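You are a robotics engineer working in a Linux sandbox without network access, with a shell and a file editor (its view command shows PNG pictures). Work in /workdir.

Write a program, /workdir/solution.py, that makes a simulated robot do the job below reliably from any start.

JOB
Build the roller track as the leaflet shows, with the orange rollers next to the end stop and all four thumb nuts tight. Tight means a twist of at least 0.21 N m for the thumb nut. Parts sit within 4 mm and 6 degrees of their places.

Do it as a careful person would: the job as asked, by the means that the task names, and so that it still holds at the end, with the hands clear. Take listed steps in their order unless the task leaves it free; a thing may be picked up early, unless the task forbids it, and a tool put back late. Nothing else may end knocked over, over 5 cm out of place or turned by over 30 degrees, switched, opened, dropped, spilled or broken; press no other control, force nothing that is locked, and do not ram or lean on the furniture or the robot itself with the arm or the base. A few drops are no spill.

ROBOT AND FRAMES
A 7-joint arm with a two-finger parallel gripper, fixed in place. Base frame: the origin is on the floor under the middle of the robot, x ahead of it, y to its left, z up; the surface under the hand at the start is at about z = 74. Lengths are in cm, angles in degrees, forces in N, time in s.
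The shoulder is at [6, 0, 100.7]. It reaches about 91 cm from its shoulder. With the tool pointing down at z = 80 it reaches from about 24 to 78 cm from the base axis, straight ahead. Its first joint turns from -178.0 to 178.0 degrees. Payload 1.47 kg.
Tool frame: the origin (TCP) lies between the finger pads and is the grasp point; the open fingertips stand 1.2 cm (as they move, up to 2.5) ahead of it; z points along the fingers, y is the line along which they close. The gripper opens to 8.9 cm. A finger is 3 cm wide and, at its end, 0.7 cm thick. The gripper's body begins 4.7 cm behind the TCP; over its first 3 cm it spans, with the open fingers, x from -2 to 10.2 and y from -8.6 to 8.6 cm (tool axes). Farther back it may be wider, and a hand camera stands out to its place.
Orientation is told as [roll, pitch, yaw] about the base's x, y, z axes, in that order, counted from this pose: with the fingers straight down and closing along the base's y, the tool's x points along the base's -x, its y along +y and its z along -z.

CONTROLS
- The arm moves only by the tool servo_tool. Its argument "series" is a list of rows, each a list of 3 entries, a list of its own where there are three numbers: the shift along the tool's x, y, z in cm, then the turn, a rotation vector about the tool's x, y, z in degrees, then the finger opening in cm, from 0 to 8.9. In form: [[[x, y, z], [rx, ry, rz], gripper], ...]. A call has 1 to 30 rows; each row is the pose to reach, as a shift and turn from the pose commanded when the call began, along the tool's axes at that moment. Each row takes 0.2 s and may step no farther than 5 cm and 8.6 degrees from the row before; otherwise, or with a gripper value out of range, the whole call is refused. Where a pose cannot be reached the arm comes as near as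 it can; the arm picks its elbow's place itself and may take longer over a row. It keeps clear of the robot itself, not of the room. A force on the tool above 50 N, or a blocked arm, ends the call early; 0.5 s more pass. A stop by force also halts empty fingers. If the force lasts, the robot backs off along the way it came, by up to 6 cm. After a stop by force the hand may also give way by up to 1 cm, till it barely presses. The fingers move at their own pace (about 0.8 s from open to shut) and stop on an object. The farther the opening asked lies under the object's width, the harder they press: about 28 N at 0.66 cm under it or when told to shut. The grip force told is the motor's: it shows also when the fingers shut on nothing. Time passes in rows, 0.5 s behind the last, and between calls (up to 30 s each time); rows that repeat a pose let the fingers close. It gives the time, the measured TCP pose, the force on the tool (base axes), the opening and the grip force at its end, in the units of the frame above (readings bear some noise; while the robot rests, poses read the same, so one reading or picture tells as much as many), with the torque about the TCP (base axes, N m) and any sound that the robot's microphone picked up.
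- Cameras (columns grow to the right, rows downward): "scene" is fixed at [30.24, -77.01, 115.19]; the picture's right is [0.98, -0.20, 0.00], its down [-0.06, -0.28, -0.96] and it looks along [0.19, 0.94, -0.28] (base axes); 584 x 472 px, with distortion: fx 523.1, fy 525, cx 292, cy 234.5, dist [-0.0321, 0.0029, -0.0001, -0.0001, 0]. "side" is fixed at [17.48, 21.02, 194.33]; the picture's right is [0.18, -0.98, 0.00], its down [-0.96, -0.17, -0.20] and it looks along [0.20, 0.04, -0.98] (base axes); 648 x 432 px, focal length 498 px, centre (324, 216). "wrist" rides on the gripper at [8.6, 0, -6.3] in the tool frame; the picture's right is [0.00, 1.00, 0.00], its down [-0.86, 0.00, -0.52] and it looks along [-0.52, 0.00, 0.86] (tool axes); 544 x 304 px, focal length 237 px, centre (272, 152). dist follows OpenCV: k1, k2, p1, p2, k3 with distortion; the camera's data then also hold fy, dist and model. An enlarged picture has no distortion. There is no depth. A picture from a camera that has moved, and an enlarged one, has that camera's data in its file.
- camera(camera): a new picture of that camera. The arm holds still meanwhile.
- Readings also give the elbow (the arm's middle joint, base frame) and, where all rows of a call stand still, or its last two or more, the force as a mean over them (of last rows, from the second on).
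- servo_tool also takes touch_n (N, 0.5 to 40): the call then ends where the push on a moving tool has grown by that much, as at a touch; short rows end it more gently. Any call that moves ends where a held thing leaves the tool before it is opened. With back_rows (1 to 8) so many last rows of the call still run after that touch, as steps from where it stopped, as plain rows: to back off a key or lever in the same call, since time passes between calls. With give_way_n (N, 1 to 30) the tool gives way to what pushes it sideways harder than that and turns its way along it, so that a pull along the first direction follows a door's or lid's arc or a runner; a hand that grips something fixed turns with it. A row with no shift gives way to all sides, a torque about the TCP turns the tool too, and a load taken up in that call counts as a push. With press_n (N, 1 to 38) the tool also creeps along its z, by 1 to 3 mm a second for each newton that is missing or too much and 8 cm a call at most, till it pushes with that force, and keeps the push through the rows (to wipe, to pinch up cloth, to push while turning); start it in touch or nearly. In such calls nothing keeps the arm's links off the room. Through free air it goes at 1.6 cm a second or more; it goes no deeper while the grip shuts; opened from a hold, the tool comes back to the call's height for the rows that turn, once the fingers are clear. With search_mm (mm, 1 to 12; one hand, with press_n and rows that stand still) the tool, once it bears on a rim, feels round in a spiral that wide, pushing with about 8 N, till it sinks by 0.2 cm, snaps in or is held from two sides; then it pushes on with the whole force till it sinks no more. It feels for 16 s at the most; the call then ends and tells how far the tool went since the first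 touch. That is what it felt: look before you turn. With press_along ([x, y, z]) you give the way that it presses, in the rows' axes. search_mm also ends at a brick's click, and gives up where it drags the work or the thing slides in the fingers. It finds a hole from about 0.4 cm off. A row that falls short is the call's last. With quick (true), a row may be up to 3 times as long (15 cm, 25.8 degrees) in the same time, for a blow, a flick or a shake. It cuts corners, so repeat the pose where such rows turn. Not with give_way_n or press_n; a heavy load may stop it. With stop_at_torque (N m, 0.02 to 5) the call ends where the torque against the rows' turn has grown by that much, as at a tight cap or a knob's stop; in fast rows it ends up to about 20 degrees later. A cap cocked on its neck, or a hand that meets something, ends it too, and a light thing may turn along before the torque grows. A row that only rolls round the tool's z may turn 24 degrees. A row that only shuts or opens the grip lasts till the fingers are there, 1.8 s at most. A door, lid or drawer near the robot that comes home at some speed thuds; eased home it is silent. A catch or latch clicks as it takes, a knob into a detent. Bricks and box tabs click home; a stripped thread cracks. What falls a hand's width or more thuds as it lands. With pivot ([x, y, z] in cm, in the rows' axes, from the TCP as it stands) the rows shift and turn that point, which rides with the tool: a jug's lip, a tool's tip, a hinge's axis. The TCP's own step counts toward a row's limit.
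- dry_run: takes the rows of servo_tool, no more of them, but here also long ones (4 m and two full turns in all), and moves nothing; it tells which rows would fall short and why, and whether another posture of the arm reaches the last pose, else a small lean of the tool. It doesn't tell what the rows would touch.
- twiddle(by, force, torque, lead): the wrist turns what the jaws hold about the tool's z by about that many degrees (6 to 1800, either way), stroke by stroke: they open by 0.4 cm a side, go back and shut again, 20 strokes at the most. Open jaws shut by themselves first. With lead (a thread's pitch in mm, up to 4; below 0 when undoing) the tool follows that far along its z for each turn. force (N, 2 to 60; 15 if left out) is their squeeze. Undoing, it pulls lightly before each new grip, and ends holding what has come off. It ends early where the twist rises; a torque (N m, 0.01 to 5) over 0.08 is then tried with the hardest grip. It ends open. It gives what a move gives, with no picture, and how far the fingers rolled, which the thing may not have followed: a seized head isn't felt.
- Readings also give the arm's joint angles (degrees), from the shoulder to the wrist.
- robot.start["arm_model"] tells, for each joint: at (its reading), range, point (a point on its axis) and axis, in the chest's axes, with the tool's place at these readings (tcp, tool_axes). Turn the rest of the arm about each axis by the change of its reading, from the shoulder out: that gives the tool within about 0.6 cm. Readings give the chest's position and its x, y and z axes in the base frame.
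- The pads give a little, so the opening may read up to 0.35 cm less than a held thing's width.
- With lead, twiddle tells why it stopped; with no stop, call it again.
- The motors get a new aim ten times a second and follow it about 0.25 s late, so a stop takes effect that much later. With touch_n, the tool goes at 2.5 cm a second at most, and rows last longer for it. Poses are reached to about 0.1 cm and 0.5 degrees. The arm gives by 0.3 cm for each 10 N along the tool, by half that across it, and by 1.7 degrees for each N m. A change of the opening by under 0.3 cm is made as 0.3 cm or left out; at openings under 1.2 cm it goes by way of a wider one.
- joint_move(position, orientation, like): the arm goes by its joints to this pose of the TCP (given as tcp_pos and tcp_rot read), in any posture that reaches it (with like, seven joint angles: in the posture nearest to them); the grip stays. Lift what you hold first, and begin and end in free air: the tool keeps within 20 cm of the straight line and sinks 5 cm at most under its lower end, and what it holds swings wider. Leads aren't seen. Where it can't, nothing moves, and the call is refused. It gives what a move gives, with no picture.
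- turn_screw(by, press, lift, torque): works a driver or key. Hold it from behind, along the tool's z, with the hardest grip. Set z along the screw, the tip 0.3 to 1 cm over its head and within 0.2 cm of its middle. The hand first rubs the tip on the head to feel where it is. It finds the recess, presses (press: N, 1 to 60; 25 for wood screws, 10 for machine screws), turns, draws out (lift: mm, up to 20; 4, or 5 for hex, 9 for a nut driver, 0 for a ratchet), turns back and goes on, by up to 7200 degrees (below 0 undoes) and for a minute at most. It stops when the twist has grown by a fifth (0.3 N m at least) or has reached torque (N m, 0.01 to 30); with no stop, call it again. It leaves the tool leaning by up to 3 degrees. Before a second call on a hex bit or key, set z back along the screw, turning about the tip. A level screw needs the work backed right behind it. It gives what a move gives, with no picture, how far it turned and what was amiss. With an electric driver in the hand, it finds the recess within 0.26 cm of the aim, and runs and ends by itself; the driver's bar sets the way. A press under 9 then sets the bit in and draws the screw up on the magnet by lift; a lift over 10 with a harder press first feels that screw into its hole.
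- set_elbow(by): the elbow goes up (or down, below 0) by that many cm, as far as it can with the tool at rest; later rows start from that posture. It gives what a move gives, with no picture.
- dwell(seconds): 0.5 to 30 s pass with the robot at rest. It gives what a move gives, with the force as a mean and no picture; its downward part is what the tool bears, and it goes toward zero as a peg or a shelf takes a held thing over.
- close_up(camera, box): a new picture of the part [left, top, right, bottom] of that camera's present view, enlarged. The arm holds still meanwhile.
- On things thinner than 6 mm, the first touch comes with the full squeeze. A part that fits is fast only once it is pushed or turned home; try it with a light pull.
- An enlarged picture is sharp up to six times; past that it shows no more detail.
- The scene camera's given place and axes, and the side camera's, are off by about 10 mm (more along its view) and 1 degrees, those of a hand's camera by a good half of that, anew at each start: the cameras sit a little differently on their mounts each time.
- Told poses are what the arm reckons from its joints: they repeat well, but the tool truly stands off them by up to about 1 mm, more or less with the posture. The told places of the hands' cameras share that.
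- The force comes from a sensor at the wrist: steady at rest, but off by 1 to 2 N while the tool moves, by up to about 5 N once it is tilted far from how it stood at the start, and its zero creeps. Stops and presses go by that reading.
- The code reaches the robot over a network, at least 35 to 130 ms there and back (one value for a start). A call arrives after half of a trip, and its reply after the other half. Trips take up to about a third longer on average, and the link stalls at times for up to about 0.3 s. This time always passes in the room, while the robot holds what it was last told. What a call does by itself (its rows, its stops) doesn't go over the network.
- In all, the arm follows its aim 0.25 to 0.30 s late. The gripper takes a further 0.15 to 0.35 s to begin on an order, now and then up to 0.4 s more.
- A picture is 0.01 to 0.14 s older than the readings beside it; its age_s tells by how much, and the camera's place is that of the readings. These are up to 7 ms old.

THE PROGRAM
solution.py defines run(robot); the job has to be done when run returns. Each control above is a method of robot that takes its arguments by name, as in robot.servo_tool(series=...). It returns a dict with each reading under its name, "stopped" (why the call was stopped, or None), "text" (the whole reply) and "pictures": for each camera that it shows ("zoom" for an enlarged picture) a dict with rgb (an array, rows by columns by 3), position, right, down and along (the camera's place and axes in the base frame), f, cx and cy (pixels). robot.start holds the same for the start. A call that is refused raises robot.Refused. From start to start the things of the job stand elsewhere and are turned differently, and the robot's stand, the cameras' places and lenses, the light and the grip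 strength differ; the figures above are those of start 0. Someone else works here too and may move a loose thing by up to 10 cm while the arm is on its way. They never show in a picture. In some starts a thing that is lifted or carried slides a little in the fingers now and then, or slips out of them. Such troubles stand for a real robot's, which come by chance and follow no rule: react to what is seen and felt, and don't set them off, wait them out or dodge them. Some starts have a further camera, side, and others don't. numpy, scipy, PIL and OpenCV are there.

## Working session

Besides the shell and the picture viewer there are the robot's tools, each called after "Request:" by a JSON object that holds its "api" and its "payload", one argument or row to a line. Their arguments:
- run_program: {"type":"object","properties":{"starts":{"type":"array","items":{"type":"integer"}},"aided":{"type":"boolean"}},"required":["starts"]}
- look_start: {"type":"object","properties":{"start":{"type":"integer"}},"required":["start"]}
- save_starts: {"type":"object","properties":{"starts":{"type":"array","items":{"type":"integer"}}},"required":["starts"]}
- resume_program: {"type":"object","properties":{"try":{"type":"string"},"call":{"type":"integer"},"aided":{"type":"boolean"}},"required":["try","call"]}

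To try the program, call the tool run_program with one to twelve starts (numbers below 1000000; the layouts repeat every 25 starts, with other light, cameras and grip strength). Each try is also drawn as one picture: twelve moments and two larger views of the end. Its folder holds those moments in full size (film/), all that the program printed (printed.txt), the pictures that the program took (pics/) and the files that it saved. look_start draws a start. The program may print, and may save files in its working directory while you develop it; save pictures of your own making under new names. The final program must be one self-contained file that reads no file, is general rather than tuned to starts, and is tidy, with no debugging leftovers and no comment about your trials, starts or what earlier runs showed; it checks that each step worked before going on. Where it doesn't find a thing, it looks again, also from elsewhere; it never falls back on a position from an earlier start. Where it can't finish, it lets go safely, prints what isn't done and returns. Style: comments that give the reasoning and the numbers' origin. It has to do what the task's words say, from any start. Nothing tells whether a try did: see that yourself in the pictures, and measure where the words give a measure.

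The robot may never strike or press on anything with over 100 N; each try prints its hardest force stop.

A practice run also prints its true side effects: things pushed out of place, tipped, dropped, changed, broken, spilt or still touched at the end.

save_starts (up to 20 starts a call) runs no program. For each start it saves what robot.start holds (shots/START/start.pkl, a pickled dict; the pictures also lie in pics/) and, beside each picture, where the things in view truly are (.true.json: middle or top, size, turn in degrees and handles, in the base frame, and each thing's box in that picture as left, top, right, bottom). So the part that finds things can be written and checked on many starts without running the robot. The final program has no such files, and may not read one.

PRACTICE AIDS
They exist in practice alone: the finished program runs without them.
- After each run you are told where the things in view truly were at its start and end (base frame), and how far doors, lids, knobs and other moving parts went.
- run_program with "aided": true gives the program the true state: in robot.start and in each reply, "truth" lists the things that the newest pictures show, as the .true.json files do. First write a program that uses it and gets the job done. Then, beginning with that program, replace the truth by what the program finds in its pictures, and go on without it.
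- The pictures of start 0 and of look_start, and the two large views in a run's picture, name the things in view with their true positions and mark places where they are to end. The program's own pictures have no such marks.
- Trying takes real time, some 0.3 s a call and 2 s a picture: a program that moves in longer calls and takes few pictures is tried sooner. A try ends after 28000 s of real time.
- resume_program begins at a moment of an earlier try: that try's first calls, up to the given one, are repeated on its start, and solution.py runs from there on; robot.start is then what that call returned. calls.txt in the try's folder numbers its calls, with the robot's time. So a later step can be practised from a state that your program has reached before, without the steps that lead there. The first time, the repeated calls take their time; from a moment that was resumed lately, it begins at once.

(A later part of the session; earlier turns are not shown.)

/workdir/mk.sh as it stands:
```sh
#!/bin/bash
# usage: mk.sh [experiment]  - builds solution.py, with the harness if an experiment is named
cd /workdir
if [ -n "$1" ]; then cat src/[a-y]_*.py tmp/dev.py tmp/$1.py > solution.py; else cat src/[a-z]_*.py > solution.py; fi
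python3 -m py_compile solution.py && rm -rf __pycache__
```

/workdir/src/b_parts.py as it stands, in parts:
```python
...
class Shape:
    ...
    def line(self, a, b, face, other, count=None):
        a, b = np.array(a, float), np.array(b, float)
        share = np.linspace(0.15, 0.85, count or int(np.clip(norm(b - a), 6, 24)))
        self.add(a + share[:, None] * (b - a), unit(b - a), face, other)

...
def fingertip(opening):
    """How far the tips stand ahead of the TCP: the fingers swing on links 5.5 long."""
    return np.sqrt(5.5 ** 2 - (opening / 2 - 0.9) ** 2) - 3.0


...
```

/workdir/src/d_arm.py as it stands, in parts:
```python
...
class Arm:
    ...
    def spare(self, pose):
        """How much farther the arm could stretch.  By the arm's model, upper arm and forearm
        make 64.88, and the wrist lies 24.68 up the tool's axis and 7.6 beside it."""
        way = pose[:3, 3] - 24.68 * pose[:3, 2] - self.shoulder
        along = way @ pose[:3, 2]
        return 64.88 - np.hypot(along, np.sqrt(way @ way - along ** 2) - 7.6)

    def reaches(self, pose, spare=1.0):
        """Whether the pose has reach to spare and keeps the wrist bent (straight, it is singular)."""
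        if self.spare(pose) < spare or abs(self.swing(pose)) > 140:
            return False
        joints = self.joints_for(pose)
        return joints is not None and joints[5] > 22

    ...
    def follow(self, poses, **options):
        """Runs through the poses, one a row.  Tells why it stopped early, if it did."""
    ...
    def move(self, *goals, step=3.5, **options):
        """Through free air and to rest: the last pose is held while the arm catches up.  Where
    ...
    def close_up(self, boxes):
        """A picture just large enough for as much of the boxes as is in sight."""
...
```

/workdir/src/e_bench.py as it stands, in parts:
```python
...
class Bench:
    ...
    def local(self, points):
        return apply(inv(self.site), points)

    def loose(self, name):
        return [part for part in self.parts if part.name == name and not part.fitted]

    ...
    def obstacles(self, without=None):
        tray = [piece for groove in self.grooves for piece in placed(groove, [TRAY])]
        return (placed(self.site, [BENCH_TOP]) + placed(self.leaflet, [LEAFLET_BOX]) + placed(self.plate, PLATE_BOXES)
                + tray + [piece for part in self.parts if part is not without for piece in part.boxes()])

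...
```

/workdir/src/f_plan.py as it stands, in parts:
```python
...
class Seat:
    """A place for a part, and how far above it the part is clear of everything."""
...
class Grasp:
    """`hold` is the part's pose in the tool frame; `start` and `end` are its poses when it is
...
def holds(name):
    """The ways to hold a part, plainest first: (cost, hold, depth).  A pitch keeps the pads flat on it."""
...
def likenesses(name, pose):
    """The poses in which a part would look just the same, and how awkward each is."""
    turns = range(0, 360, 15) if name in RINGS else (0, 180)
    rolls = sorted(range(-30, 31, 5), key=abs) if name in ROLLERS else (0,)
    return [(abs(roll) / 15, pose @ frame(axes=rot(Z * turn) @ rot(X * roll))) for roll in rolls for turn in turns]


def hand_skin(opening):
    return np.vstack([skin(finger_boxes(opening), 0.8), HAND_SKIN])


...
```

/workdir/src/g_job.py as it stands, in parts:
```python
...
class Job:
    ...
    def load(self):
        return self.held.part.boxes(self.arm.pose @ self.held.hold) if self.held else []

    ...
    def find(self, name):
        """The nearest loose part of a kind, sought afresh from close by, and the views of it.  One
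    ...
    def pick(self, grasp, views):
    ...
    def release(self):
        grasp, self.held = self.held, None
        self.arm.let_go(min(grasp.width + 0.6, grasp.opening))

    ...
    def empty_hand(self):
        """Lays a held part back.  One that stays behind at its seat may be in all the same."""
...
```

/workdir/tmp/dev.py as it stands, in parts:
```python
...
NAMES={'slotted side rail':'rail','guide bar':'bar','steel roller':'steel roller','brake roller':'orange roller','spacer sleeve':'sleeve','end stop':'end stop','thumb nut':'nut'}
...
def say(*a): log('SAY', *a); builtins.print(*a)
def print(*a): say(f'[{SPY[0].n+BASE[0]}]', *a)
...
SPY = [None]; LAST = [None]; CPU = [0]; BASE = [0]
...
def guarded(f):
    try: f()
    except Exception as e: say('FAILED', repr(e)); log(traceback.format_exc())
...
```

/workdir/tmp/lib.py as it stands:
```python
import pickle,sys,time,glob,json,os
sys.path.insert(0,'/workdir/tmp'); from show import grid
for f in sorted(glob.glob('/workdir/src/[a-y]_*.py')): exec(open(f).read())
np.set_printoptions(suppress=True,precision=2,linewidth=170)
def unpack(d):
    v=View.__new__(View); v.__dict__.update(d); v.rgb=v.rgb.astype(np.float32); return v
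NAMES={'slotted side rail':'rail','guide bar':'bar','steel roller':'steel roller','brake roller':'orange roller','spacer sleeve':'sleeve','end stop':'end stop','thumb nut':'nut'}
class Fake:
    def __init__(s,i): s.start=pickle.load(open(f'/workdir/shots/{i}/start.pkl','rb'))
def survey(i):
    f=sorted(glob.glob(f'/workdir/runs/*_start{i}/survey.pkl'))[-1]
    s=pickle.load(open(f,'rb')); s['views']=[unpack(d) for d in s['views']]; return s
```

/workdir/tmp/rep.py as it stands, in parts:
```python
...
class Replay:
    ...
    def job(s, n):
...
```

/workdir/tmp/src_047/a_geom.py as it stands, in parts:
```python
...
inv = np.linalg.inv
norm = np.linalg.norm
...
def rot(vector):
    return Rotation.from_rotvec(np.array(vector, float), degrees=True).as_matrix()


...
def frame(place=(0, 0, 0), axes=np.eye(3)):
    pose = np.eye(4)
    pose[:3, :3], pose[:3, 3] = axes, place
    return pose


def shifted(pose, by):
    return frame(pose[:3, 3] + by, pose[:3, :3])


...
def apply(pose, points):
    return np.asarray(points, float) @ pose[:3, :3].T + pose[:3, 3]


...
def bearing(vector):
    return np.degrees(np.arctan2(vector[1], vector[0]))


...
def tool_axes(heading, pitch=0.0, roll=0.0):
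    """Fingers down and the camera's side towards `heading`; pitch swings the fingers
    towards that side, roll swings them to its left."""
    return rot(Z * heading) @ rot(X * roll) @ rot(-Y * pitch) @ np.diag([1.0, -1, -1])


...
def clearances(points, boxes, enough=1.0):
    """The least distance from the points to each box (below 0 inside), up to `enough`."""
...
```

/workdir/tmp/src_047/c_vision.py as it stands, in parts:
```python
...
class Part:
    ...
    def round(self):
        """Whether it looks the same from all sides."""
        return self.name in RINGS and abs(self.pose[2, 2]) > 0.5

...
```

```bash
cd /workdir && cat > tmp/t70.py <<'E'
exec(open('/workdir/tmp/rep.py').read())
for run in ('047_start126','047_start133','047_start136'):
    r=Replay(run); job=r.job(r.states[5][1]); b=job.bench; a=job.arm
    p=min(b.loose('steel roller'),key=lambda p:norm(p.place-a.shoulder)); print(run,b.local(p.place),p.heading-bearing(b.site[:3,0]))
    ob=b.obstacles(p); hand=hand_skin(1.6)
    for cost,hold,d in holds('axle'):
        if hold[2,0]<-0.01: continue
        for extra,start in likenesses(p.name,p.pose):
            h=hold@frame(9.45*X); T=[start@frame(-w*X)@inv(h) for w in (0,2,3,4,5.3)]
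            if a.spare(T[0])<0.3 or a.spare(T[0]@frame(-4*Z))<0.3 or a.spare(T[0])>2.0 or not a.reaches(T[0],0.3): continue
            C=[np.minimum(clearances(apply(t,hand),ob),clearances(apply(t@frame(-4*Z),hand),ob)) for t in T]
            if C[0].min()>0.12: print('  p',round(np.degrees(np.arcsin(hold[2,0]))),'d',d,'r',round(extra*15),'spare',round(a.spare(T[0]),1),[(round(float(c.min()),2),int(c.argmin())) for c in C])
E
python3 tmp/t70.py | head -70
```

```text
047_start126 [37.94 13.11  1.35] 180.3268648411246
  p 0 d 1.2 r 30 spare 0.9 [(0.34, 0), (0.34, 0), (0.34, 0), (-0.09, 1), (-1.36, 1)]
  p 5 d 1.2 r 25 spare 0.3 [(0.41, 0), (0.41, 0), (0.41, 0), (-0.11, 1), (-1.29, 1)]
  p 5 d 1.2 r 30 spare 1.7 [(0.34, 0), (0.34, 0), (0.34, 0), (-0.07, 1), (-1.26, 1)]
  p 10 d 1.2 r 25 spare 1.0 [(0.41, 0), (0.41, 0), (0.41, 0), (-0.2, 1), (-1.3, 1)]
  p 15 d 1.2 r 25 spare 1.6 [(0.41, 0), (0.41, 0), (0.41, 0), (-0.22, 1), (-1.31, 1)]
  p 20 d 1.2 r 20 spare 0.6 [(0.49, 0), (0.34, 1), (-0.18, 1), (-0.46, 1), (-1.36, 1)]
  p 25 d 1.2 r 20 spare 1.0 [(0.37, 1), (-0.0, 1), (-0.27, 4), (-0.5, 1), (-1.37, 1)]
  p 30 d 1.2 r 20 spare 1.2 [(0.14, 1), (-0.44, 1), (-0.32, 1), (-0.56, 1), (-1.39, 1)]
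047_start133 [39.77 16.28  1.35] 168.97806690821437
  p 0 d 1.2 r 25 spare 1.3 [(0.41, 0), (0.41, 0), (0.03, 1), (-0.66, 1), (-1.66, 1)]
  p 5 d 1.2 r 25 spare 1.6 [(0.41, 0), (0.39, 1), (-0.47, 1), (-0.67, 1), (-1.64, 1)]
  p 10 d 1.2 r 25 spare 1.9 [(0.41, 0), (-0.11, 1), (-0.71, 1), (-0.87, 1), (-1.74, 1)]
  p 15 d 1.2 r 20 spare 0.3 [(0.49, 0), (-0.57, 1), (-1.34, 1), (-1.78, 1), (-2.09, 1)]
  p 20 d 1.2 r 20 spare 0.3 [(0.29, 1), (-1.09, 1), (-1.82, 1), (-2.07, 1), (-2.29, 1)]
  p 20 d 1.2 r 25 spare 2.0 [(0.41, 0), (-0.94, 1), (-1.29, 1), (-1.45, 1), (-2.24, 1)]
047_start136 [39.66 12.46  1.35] 161.88009993545444
  p 0 d 1.2 r 25 spare 0.9 [(0.41, 0), (0.41, 0), (0.41, 0), (0.41, 0), (0.41, 0)]
  p 5 d 1.2 r 25 spare 1.5 [(0.41, 0), (0.41, 0), (0.41, 0), (0.41, 0), (0.41, 0)]
  p 10 d 1.2 r 25 spare 1.9 [(0.41, 0), (0.41, 0), (0.41, 0), (0.41, 0), (0.41, 0)]
  p 15 d 1.2 r 20 spare 0.6 [(0.49, 0), (0.49, 0), (0.49, 0), (0.49, 0), (-0.13, 1)]
  p 20 d 1.2 r 20 spare 0.8 [(0.49, 0), (0.49, 0), (0.49, 0), (0.39, 1), (-0.58, 1)]
  p 25 d 1.2 r 20 spare 0.8 [(0.49, 0), (0.49, 0), (0.49, 0), (-0.19, 1), (-1.0, 1)]
  p 30 d 1.2 r 20 spare 0.8 [(0.49, 0), (0.15, 1), (-0.16, 1), (-0.66, 1), (-1.46, 1)]
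  p 35 d 1.2 r 20 spare 0.6 [(0.27, 1), (-0.53, 1), (-0.84, 1), (-1.15, 1), (-1.89, 1)]
```

```bash
cd /workdir && grep -n "STATE" runs/047_start126/log.txt | head -5; cat > tmp/x7.py <<'E'
def run(robot):
    job = load(robot, '/workdir/runs/047_start126/state_%d.pkl' % N)
    arm, bench = job.arm, job.bench
    def tilt(part):
        arm.close_up(job.load())
        t = min([t for t in SPY[0].truth if NAMES.get(t['name']) == part.name], key=lambda t: norm(np.array(t['centre']) - (arm.pose @ job.held.hold)[:3, 3]))
        return t['tilt'] - 90, round(float((np.array(t['centre']) - (arm.pose @ job.held.hold)[:3, 3])[2]), 2)
    def go():
        for pitch, offset, depth, roll in TESTS:
            part, views = job.find('steel roller')
            axes = tool_axes(0, pitch); past = (depth - 1.6 * abs(axes[2, 0])) / -axes[2, 2]
            hold = inv(frame([offset, 0, 0] - (fingertip(2.7) - past) * axes[:, 2], axes))
            ways = [part.pose @ frame(axes=rot(Z * t) @ rot(X * r)) for t in (0, 180) for r in (roll, -roll)]
            start = min(ways, key=lambda s: (-round(s[:3, 0] @ bench.site[:3, 0]), -arm.spare(s @ inv(hold))))
            g = Grasp(part, Seat(part.name, start, 2), hold, start, start, 2.7, 3.9)
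            job.pick(g, views); out = []
            up = shifted(g.taken, 2.5 * Z); arm.move(up, step=2.5); out.append(tilt(part))
            for _ in range(2):
                arm.move(shifted(up, 7 * bench.site[:3, 0] * -1), up, shifted(up, 1.5 * Z), shifted(up, 5 * bench.site[:3, 0] * -1), up, step=2.5); out.append(tilt(part))
            along = np.arange(-7.3, 7.35, 0.1); x, _, z = apply(hold, along[:, None] * X).T; line = along[(abs(x) < 1.65) & (z < fingertip(2.7))]
            say(pitch, offset, depth, roll, f'lever {line.mean():.1f} len {0.1*len(line):.1f} g{arm.reading["grip_force"]}', out)
            arm.follow([shifted(g.taken, Z * h) for h in np.arange(2.3, -0.1, -0.2)] + [g.taken] * 2, touch_n=6); job.release()
    guarded(go)
TESTS = [(0, -4, 0.85, 0), (0, -6, 0.85, 0), (0, -6, 0.6, 25), (15, -2, 0.4, 20), (40, -0.5, 0.6, 15), (30, 0, 0.4, 10), (15, -4, 0.4, 20), (10, -6, 0.6, 20), (20, -6, 0.6, 20), (25, -4, 0.6, 15)]
E
N=$(grep "STATE" runs/047_start126/log.txt | sed -n 3p | cut -d' ' -f2); echo "N = $N" >> tmp/x7.py; echo $N; ./mk.sh x7
```

```text
24:STATE 61
56:STATE 92
84:STATE 119
106:STATE 140
127:STATE 160
119
```

Request:
{"api": "resume_program", "payload": {
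  "try": "047_start126",
  "call": 119,
  "aided": true
}}

```text
start 126: the program ran to its end; ended at 316 s after 51 calls; force stops 0; side effects: none; picture: runs/048_start126/film.png
truly, at the start (base frame, cm): slotted side rail middle [62.5, 18.5, 75.8], turned 0.0 degrees; guide bar middle [60.8, 31.6, 74.8], turned 0.0 degrees; slotted side rail middle [59.9, 23.7, 75.8], turned 6.0 degrees; guide bar middle [60.3, 36.6, 74.8], turned 1.0 degrees; steel roller middle [54.6, -42.2, 76.2], turned 0.0 degrees; steel roller middle [65.4, -42.1, 76.2], turned 0.0 degrees; steel roller middle [70.8, -42.0, 76.2], turned 0.0 degrees; steel roller middle [81.6, -41.9, 76.2], turned 0.0 degrees; brake roller middle [60.0, -42.1, 76.2], turned 0.0 degrees; brake roller middle [76.2, -42.0, 76.2], turned 0.0 degrees; spacer sleeve middle [51.7, -5.8, 75.5], turned -60.0 degrees; spacer sleeve middle [54.1, 10.8, 75.5], turned 81.0 degrees; spacer sleeve middle [48.5, -16.9, 75.5], turned -112.0 degrees; spacer sleeve middle [52.0, -27.8, 75.5], turned -49.0 degrees; end stop middle [49.8, -11.7, 77.1], turned -97.0 degrees; thumb nut middle [46.5, 11.3, 74.8], turned -57.0 degrees
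truly, at the end (base frame, cm): slotted side rail middle [60.0, -4.0, 76.6], turned -90.0 degrees; guide bar middle [60.8, 31.6, 74.8], turned 0.0 degrees; slotted side rail middle [77.0, -4.1, 76.6], turned -90.0 degrees; guide bar middle [60.3, 36.6, 74.8], turned 1.0 degrees; steel roller middle [54.6, -42.1, 76.2], turned -72.0 degrees; steel roller middle [65.4, -42.1, 76.2], turned -57.0 degrees; steel roller middle [70.8, -42.0, 76.2], turned -61.0 degrees; steel roller middle [81.6, -41.9, 76.2], turned -46.0 degrees; brake roller middle [60.0, -42.1, 76.2], turned -61.0 degrees; brake roller middle [76.2, -42.0, 76.2], turned -52.0 degrees; spacer sleeve middle [51.7, -5.8, 75.5], turned -60.0 degrees; spacer sleeve middle [54.1, 10.8, 75.5], turned 81.0 degrees; spacer sleeve middle [48.5, -16.9, 75.5], turned -112.0 degrees; spacer sleeve middle [52.0, -27.8, 75.5], turned -49.0 degrees; end stop middle [49.8, -11.7, 77.1], turned -97.0 degrees; thumb nut middle [46.5, 11.3, 74.8], turned -57.0 degrees
0 -4 0.85 0 lever -4.0 len 3.3 g21.1 [(0, -0.02), (0, 0.01), (0, -0.06)]
0 -6 0.85 0 lever -5.9 len 3.0 g20.6 [(0, 0.01), (0, 0.06), (0, 0.05)]
FAILED Trouble("stopped in row 11: the force on the tool changed by as much as was asked; the commanded pose now lies on the row's line, as far along as the tool got")
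```

```bash
cd /workdir && python3 - <<'E'
s=open('tmp/x7.py').read()
s=s.replace("            job.pick(g, views); out = []\n","""            out = []
            try: job.pick(g, views)
            except Trouble as e: say(pitch, offset, depth, roll, 'TOUCH', arm.force); job.empty_hand(); continue
""")
s=s[:s.index('TESTS = [')]+"TESTS = [(15, -2, 0.4, 15), (40, -0.5, 0.6, 15), (30, 0, 0.4, 10), (15, -4, 0.4, 15), (10, -6, 0.6, 15), (20, -6, 0.6, 15), (25, -4, 0.6, 0), (25, -4, 0.6, 15), (30, -6, 0.6, 15)]\nN = 119\n"
open('tmp/x7.py','w').write(s)
E
./mk.sh x7; tail -4 runs/048_start126/log.txt | cut -c1-200; grep "stopped in row 11" runs/048_start126/log.txt | head -1 | cut -c1-170
```

```text
  File "solution.py", line 775, in move
    raise Trouble(stopped)
<run_path>.Trouble: stopped in row 11: the force on the tool changed by as much as was asked; the commanded pose now lies on the row's line, as far along as the tool got

  #170 t316 servo 12 {'touch_n': 5} p[ 32.04 -14.83   3.27] F[-0.2, 0.0, 0.0] M[0.0, -0.02, 0.04] w3.88 g0.1 J[-36, 31, -2, 113, 47, 23, 10] stopped in row 11: the force 
```

Request:
{"api": "resume_program", "payload": {
  "try": "047_start126",
  "call": 119,
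  "aided": true
}}

```text
start 126: the program ran to its end; ended at 571 s after 189 calls; force stops 0; side effects: none; picture: runs/049_start126/film.png
truly, at the start (base frame, cm): slotted side rail middle [62.5, 18.5, 75.8], turned 0.0 degrees; guide bar middle [60.8, 31.6, 74.8], turned 0.0 degrees; slotted side rail middle [59.9, 23.7, 75.8], turned 6.0 degrees; guide bar middle [60.3, 36.6, 74.8], turned 1.0 degrees; steel roller middle [54.6, -42.2, 76.2], turned 0.0 degrees; steel roller middle [65.4, -42.1, 76.2], turned 0.0 degrees; steel roller middle [70.8, -42.0, 76.2], turned 0.0 degrees; steel roller middle [81.6, -41.9, 76.2], turned 0.0 degrees; brake roller middle [60.0, -42.1, 76.2], turned 0.0 degrees; brake roller middle [76.2, -42.0, 76.2], turned 0.0 degrees; spacer sleeve middle [51.7, -5.8, 75.5], turned -60.0 degrees; spacer sleeve middle [54.1, 10.8, 75.5], turned 81.0 degrees; spacer sleeve middle [48.5, -16.9, 75.5], turned -112.0 degrees; spacer sleeve middle [52.0, -27.8, 75.5], turned -49.0 degrees; end stop middle [49.8, -11.7, 77.1], turned -97.0 degrees; thumb nut middle [46.5, 11.3, 74.8], turned -57.0 degrees
truly, at the end (base frame, cm): slotted side rail middle [60.0, -4.0, 76.6], turned -90.0 degrees; guide bar middle [60.8, 31.6, 74.8], turned 0.0 degrees; slotted side rail middle [77.0, -4.1, 76.6], turned -90.0 degrees; guide bar middle [60.3, 36.6, 74.8], turned 1.0 degrees; steel roller middle [54.6, -42.2, 76.2], turned -179.0 degrees; steel roller middle [65.4, -42.1, 76.2], turned 84.0 degrees; steel roller middle [70.8, -42.0, 76.2], turned 84.0 degrees; steel roller middle [81.6, -41.9, 76.2], turned 84.0 degrees; brake roller middle [60.0, -42.1, 76.2], turned 84.0 degrees; brake roller middle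 [76.2, -42.0, 76.2], turned 84.0 degrees; spacer sleeve middle [51.7, -5.8, 75.5], turned -60.0 degrees; spacer sleeve middle [54.1, 10.8, 75.5], turned 81.0 degrees; spacer sleeve middle [48.5, -16.9, 75.5], turned -112.0 degrees; spacer sleeve middle [52.0, -27.8, 75.5], turned -49.0 degrees; end stop middle [49.8, -11.7, 77.1], turned -97.0 degrees; thumb nut middle [46.5, 11.3, 74.8], turned -57.0 degrees
15 -2 0.4 15 lever -2.9 len 1.7 g21.1 [(0, 0.05), (0, 0.04), (0, 0.02)]
40 -0.5 0.6 15 lever -2.0 len 1.3 g21.0 [(0, 0.06), (0, 0.04), (0, 0.05)]
30 0 0.4 10 lever -1.5 len 1.0 g21.3 [(0, 0.03), (0, 0.03), (0, 0.05)]
15 -4 0.4 15 lever -4.9 len 1.7 g21.3 [(1, -0.06), (12, -0.82), (12, -0.87)]
10 -6 0.6 15 lever -5.9 len 3.0 g20.8 [(0, 0.08), (0, 0.02), (0, 0.04)]
20 -6 0.6 15 lever -6.6 len 1.5 g20.7 [(8, -0.83), (8, -0.8), (8, -0.76)]
25 -4 0.6 0 lever -5.0 len 1.7 g20.6 [(8, -0.62), (8, -0.64), (8, -0.59)]
25 -4 0.6 15 lever -5.0 len 1.7 g20.4 [(12, -0.91), (11, -0.93), (11, -0.87)]
30 -6 0.6 15 lever -6.9 len 0.9 g21.4 [(10, -1.19), (10, -1.07), (10, -1.2)]
```

```bash
cd /workdir && wc -l src/*.py && cat mk.sh && cat src/f_plan.py
```

```text
  128 src/a_geom.py
  199 src/b_parts.py
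  326 src/c_vision.py
  197 src/d_arm.py
  240 src/e_bench.py
  255 src/f_plan.py
  443 src/g_job.py
    4 src/z_main.py
 1792 total
#!/bin/bash
# usage: mk.sh [experiment]  - builds solution.py, with the harness if an experiment is named
cd /workdir
if [ -n "$1" ]; then cat src/[a-y]_*.py tmp/dev.py tmp/$1.py > solution.py; else cat src/[a-z]_*.py > solution.py; fi
python3 -m py_compile solution.py && rm -rf __pycache__


# ---------------------------------------------------------------- choosing a grasp

AXLE = 0.8  # a roller's is this thick
PINCH = 0.9  # held no deeper than this, a rail or bar can rock between the fingertips
# For each part: its width between the pads; how far over its middle the fingers' depth is
# counted from; the depths to try, best first; and how far from its middle it may be held.
GRIPS = {'rail': (2.0, RAIL_HEIGHT / 2, (2.4, PINCH), 4), 'bar': (2.2, BAR_HEIGHT / 2, (1.35, PINCH), 4),
         'end stop': (1.6, STOP_HEIGHT / 2, (1.9,), 2),
         'steel roller': (2.7, 0, (0.85, 0.6, 0.4), 6), 'orange roller': (2.7, 0, (0.85, 0.6, 0.4), 6),
         'sleeve': (2.0, SLEEVE_HEIGHT / 2, (2.0,), 0), 'nut': (2.9, NUT_HEIGHT / 2, (1.3,), 0),
         'rail on its side': (RAIL_HEIGHT, 1.0, (1.75, 1.0), 4), 'axle': (AXLE, 0, (1.6, 1.2), 0)}
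LONG = ('rail', 'bar')  # these go onto two studs at once
THREAD_LENGTH, THREAD_PLAY = 1.75, 0.21  # a stud's threaded end, and the play of a hole on it
FREE_TILT = 2.0  # what the play on the plain shank allows a rail
NUT_OPENING = 3.8
TIP_GAP = 0.2  # between the bench and fingertips that go as deep as they can
# To stand a toppled part up: its axis and width between the pads; how much wider they may open;
# the hand's pitches to start from (90 further on, the camera has to clear the bench); and how
# high the fingertips then have to stay.  A rail has to turn about its length, so it is held by
# its middle tooth: the fingertips, 0.7 thick, just fit the slots.
QUARTER_TURNS = {'sleeve': (1, 2.0, 1.2, (54,), 0), 'nut': (1, 2.9, 1.2, (54,), 0),
                 'rail': (0, SLOTS[1] - SLOTS[0] - SLOT_WIDTH, SLOT_WIDTH - 0.7, (54, 46, 62), RAIL_HEIGHT - SLOT_DEPTH)}


class Seat:
    """A place for a part, and how far above it the part is clear of everything."""

    def __init__(self, name, pose, rise):
        self.name, self.pose, self.rise = name, pose, rise
        self.part = None
        self.twist = 0.0  # what a nut in it has been seen to bear


class Grasp:
    """`hold` is the part's pose in the tool frame; `start` and `end` are its poses when it is
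    taken and let go, as the hand sees them (a round part looks the same from many sides)."""

    def __init__(self, part, seat, hold, start, end, width, opening):
        self.part, self.seat, self.hold, self.start, self.end = part, seat, hold, start, end
        self.width, self.opening = width, opening
        self.taken = None  # the tool's pose at the grip
        self.bias, self.quality = np.eye(4), 0.8  # of the camera's first sight of it in the fingers


def bears_roller(hold):
    """Whether a roller's weight (2 N) can't turn it out of the pads.  They touch it along a line;
    with a friction of 0.4 at the weakest grip (20 N), that bears a lever of twice its length."""
    along = np.arange(-7.3, 7.35, 0.1)
    x, _, z = apply(hold, along[:, None] * X).T
    line = along[(abs(x) < 1.65) & (z < fingertip(2 * ROLLER_RADIUS))]
    return len(line) > 10 and abs(line.mean()) < 2 * 0.1 * len(line)


def holds(name):
    """The ways to hold a part, plainest first: (cost, hold, depth).  A pitch keeps the pads flat on it."""
    width, anchor, depths, farthest = GRIPS[name]
    ways = []
    for pitch, offset, depth in itertools.product(range(-40, 41, 5), range(-farthest, farthest + 1, 2), depths):
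        axes = tool_axes(0, pitch)
        past = (depth - 1.6 * abs(axes[2, 0])) / -axes[2, 2]  # the pad's lower corner is at that depth
        tool = frame([offset, 0, anchor] - (fingertip(width) - past) * axes[:, 2], axes)
        if bears_roller(inv(tool)) if name in ROLLERS else past > 0.3:
            ways.append((abs(pitch) / 20 + abs(offset) / 3 + 0.7 * depths.index(depth), inv(tool), depth))
    return sorted(ways, key=lambda way: way[0])


def lying_as(part):
    return 'rail on its side' if part.name == 'rail' and not (part.upright or part.inverted) else part.name


def toppled_holds(part):
    """The same for a toppled part, which is only carried.  A ring is taken from straight above."""
    if part.name in RINGS:
        tcp = Z * (TIP_GAP + fingertip(GRIPS[part.name][0]) - part.posture[2, 3])
        ways = [(0, inv(frame(tcp, tool_axes(0))), 0)]
    else:
        ways = holds(lying_as(part))
    return [(cost, hold @ frame(axes=rot(Z * turn) @ part.posture[:3, :3]), depth)
            for cost, hold, depth in ways for turn in (0, 180)]


def likenesses(name, pose):
    """The poses in which a part would look just the same, and how awkward each is."""
    turns = range(0, 360, 15) if name in RINGS else (0, 180)
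    rolls = sorted(range(-30, 31, 5), key=abs) if name in ROLLERS else (0,)
    return [(abs(roll) / 15, pose @ frame(axes=rot(Z * turn) @ rot(X * roll))) for roll in rolls for turn in turns]


def hand_skin(opening):
    return np.vstack([skin(finger_boxes(opening), 0.8), HAND_SKIN])


class Planner:
    def __init__(self, arm, bench):
        self.arm, self.bench = arm, bench
        self.shunned = []  # tool poses at which something went wrong

    def rocked(self, name, pose, hold, tilt, play):
        """The tool pose with the hand tipped about a rail's or bar's length.  The part tips
        along as far as its play on the studs allows; for the rest it rocks in the fingers."""
        half, along = SHAPES[name].half[2], self.bench.plate[:3, 0]
        engaged = np.clip(self.bench.plate[2, 3] + STUD_HEIGHT - pose[2, 3] + half, 0, 2 * half)
        allowed = min(tilt, np.degrees(np.arctan2(play, engaged)))
        part = turned(pose, along * allowed, pose[:3, 3] + Z * (engaged / 2 - half))
        return turned(part @ inv(hold), along * (tilt - allowed), apply(part, Z * (half - PINCH / 2)))

    def tool_for(self, name, pose, hold):
        """The tool pose that has a part at this pose, and the tilt that this takes where the
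        far studs lie beyond the upright hand's reach."""
        if name not in LONG:
            return pose @ inv(hold), 0
        for tilt in np.arange(0, 25, 0.25):
            tool = self.rocked(name, pose, hold, tilt, THREAD_PLAY)
            if self.arm.spare(tool) > LEAST_SPARE + np.clip((tilt - FREE_TILT) / 3, 0, 1):  # rocking takes some room
                break
        return tool, tilt

    def strain(self, tools, hand, obstacles):
        """How awkward it is to be at these poses; inf if the arm can't or the hand would touch."""
        if min(map(self.arm.spare, tools)) < LEAST_SPARE or not self.arm.reaches(tools[0], LEAST_SPARE):
            return np.inf
        room = np.ones(len(obstacles))
        for tool in tools:
            room = np.minimum(room, clearances(apply(tool, hand), obstacles))
            if room.min() < 0.12:
                return np.inf
        return (4 * (np.maximum(0.6 - room, 0) ** 2).sum() + (self.arm.swing(tools[0]) / 130) ** 4
                + max(0, 1 - self.arm.spare(tools[0]))
                + sum(1.5 for pose in self.shunned if np.less(gap(pose, tools[0]), (6, 20)).all()))

    def blindness(self, tool, name, pose, obstacles):
        """The share of a part's top that is hidden from the camera just before and after the grip."""
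        eye = apply(tool @ frame(-4 * Z), self.arm.tool_to_camera[:3, 3])
        marks = apply(pose, Z * SHAPES[name].half[2] + 0.7 * np.array([X, -X, Y, -Y]))
        return hidden(marks, eye, obstacles).mean()

    def stance(self, seat, hold, opening, obstacles, most_tilt, limit):
        """The cheapest way to have the hand at a seat, back out and lift: (cost, part's pose)."""
        hand, best = hand_skin(opening), None
        ways = likenesses(seat.name, seat.pose)
        for cost, alike in sorted(ways, key=lambda way: way[0] + abs(self.arm.swing(way[1] @ inv(hold))) / 1000):
            if cost >= limit:
                break
            tools, tilts = zip(*[self.tool_for(seat.name if most_tilt else None, shifted(alike, Z * up), hold)
                                 for up in (0, 1.2, seat.rise + 0.7)])
            if tilts[-1] <= most_tilt:
                backs = [tools[0] @ frame(-back * Z) for back in (1.2, 4)]
                if most_tilt:  # once it is off a fitted part, the hand may draw in
                    backs[1] = self.arm.within(backs[1])
                cost += min(tilts[-1], 4) / 2 + self.strain([*tools, *backs], hand, obstacles)
                if cost < limit:
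                    cost += 4 * self.blindness(tools[0], seat.name, alike, obstacles)
                if cost < limit:
                    limit, best = cost, alike
        return (np.inf, None) if best is None else (limit, best)

    def grasp(self, part, seat, on_track=True, limit=10.0):
        """The best grasp for bringing the part to the seat, or None."""
        obstacles, width, best = self.bench.obstacles(part), GRIPS[lying_as(part)][0], None
        for cost, hold, depth in holds(part.name) if part.upright else toppled_holds(part):
            if cost >= limit:
                break
            most_tilt = on_track * (20 if depth == PINCH else FREE_TILT)
            placing, end = self.stance(seat, hold, width + 0.6, obstacles, most_tilt, limit - cost)
            for extra, opening in ((0, width + 1.2), (0.4, width + 0.6)) if end is not None else ():
                total = cost + placing + extra
                taking, start = self.stance(Seat(part.name, part.pose, 3.3), hold, opening, obstacles, 0, limit - total)
                if start is not None:
                    limit = total + taking
                    best = Grasp(part, seat, hold, start, end, width, opening)
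        return best

    def quarter_turn(self, part, pose):
        """The best grasp for turning a part that lies like this a quarter turn towards upright,
        on the spot and about the line between the pads; or None."""
        axis, width, play, pitches, floor = QUARTER_TURNS[part.name]
        obstacles, best, limit = self.bench.obstacles(part), None, 8.0
        hand, fingers = hand_skin(width + play), skin(finger_boxes(width), 99)
        for pitch, (_, start) in itertools.product(pitches, likenesses(part.name, pose)):
            before, after = (tool_axes(bearing(start[:3, axis]) - 90, angle) for angle in (pitch, pitch - 90))
            turn = after @ before.T
            axes = turn @ start[:3, :3]
            if abs(start[2, axis]) > 0.1 or (part.name != 'sleeve' and axes[2, 2] < start[2, 2]):
                continue
            # The TCP's place follows from how low the fingertips may go before and after.  Ending
            # 0.5 high lets the pads reach that much further, across a ring's middle.
            heights = abs(np.array([start[2, :3], axes[2]])) @ part.shape.half + [0, 0.5]
            end = frame(start[:3, 3] + Z * (heights[1] - heights[0]), axes)
            rises = TIP_GAP + np.array([0, floor]) - heights - [(fingers @ tool[2]).min() for tool in (before, after)]
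            hold = inv(frame(start[:3, 3] + np.linalg.solve([Z, turn[2], before[:, 1]], [*rises, 0]), before)) @ start
            cost = sum(self.strain([tool, tool @ frame(-4 * Z)], hand, obstacles)
                       for tool in (start @ inv(hold), end @ inv(hold)))
            if cost < limit:
                limit, best = cost, Grasp(part, Seat(part.name, end, 2.0), hold, start, end, width, width + play)
        return best

    def slide(self, part):
        """The best grasp on a roller's axle for drawing it along its length, by up to 5.3 from the
        tray's middle (any further and it would tip); or None.  The pads stay 0.2 from its body."""
        obstacles, hand, best, limit = self.bench.obstacles(part), hand_skin(2 * AXLE), None, 10.0
        for (cost, hold, _), (extra, start) in itertools.product(holds('axle'), likenesses(part.name, part.pose)):
            groove = min((apply(inv(start), groove[:3, 3]) for groove in self.bench.grooves), key=norm, default=-X)
            way = 5.3 - np.clip(groove[0], 0, 5.3) * (norm(groove) < 7)
            if cost + extra < limit and way > 2 and hold[2, 0] > -0.01:  # the hand leans away from the body
                hold, end = hold @ frame(9.45 * X), start @ frame(-way * X)
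                tools = [start @ frame(-way * share * X) @ inv(hold) @ frame(-back * Z)
                         for share in (0, 0.5, 1) for back in (0, 4)]
                cost += extra + self.strain(tools, hand, obstacles)
                if cost < limit:
                    limit, best = cost, Grasp(part, Seat(part.name, end, 0), hold, start, end, AXLE, 2 * AXLE)
        return best

    def errand(self, part):
        """A grasp that leaves a part nearer, clear of its neighbours or nearer to upright."""
        grasp, places = None, self.bench.free_places(part)
        if part.name == 'rail' and part.inverted:  # set down 29 degrees or more aslant, it settles onto its side
            places = [shifted(turned(pose, 40 * side * pose[:3, 0], pose[:3, 3]), 0.25 * Z) for pose in places for side in (1, -1)]
        elif not part.upright:
            grasp = None if part.askew else self.quarter_turn(part, part.pose)
            places = (pose for pose in places if self.quarter_turn(part, pose))
        grasps = (self.grasp(part, Seat(part.name, pose, 2.0), on_track=False, limit=14) for pose in places)
        grasp = grasp or next(filter(None, itertools.islice(grasps, 12)), None)
        return self.slide(part) if grasp is None and part.name in ROLLERS else grasp

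    def stroke(self, seat):
        """Tool poses 4 degrees apart that turn a seated nut clockwise by up to 152 degrees.
        At a far stud the hand leans, so it has to swing about the stud, not its own axis."""
        obstacles, hand = self.bench.obstacles(seat.part), hand_skin(NUT_OPENING)
        away = self.arm.outward(seat.pose[:3, 3])
        for halves, (_, hold, _) in itertools.product(((76, 60, 44), (28, 16)), holds('nut')):
            for half, middle in itertools.product(halves, (0, 20, -20, 40, -40)):
                tools = [frame(seat.pose[:3, 3], rot(Z * (away + middle - turn))) @ inv(hold)
                         for turn in range(-half, half + 1, 4)]
                if all(self.strain([tool, shifted(tool, Z), shifted(tool, Z) @ frame(-3 * Z)], hand, obstacles) < 2.5
                       for tool in tools[::-2]):
                    return tools
        raise Trouble('there is no room to turn the nut')


def leaflet_steps(plate):
    """The seats in the leaflet's order; of each kind the far ones come first."""
    def seat(name, x, y, height, rise=None, turn=0):
        half = SHAPES[name].half[2]
        return Seat(name, plate @ frame((x, y, height), rot(Z * turn)), rise or STUD_HEIGHT - height + half)

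    sleeves, bars = RAIL_HEIGHT + SLEEVE_HEIGHT / 2, RAIL_HEIGHT + SLEEVE_HEIGHT + BAR_HEIGHT / 2
    return [*[seat('rail', 0, y, RAIL_HEIGHT / 2) for y in (STUD_Y, -STUD_Y)],
            *[seat('steel roller' if k < 4 else 'orange roller', x, 0, ROLLER_AXIS_HEIGHT,
                   RAIL_HEIGHT - ROLLER_AXIS_HEIGHT + ROLLER_RADIUS, 90) for k, x in enumerate(SLOTS)],
            seat('end stop', STUD_X, 0, STOP_HEIGHT / 2, 2.6, 90),
            *[seat('sleeve', x, y, sleeves) for x, y in STUDS],
            *[seat('bar', 0, y, bars) for y in (STUD_Y, -STUD_Y)],
            *[seat('nut', x, y, bars + (BAR_HEIGHT + NUT_HEIGHT) / 2) for x, y in STUDS]]
```

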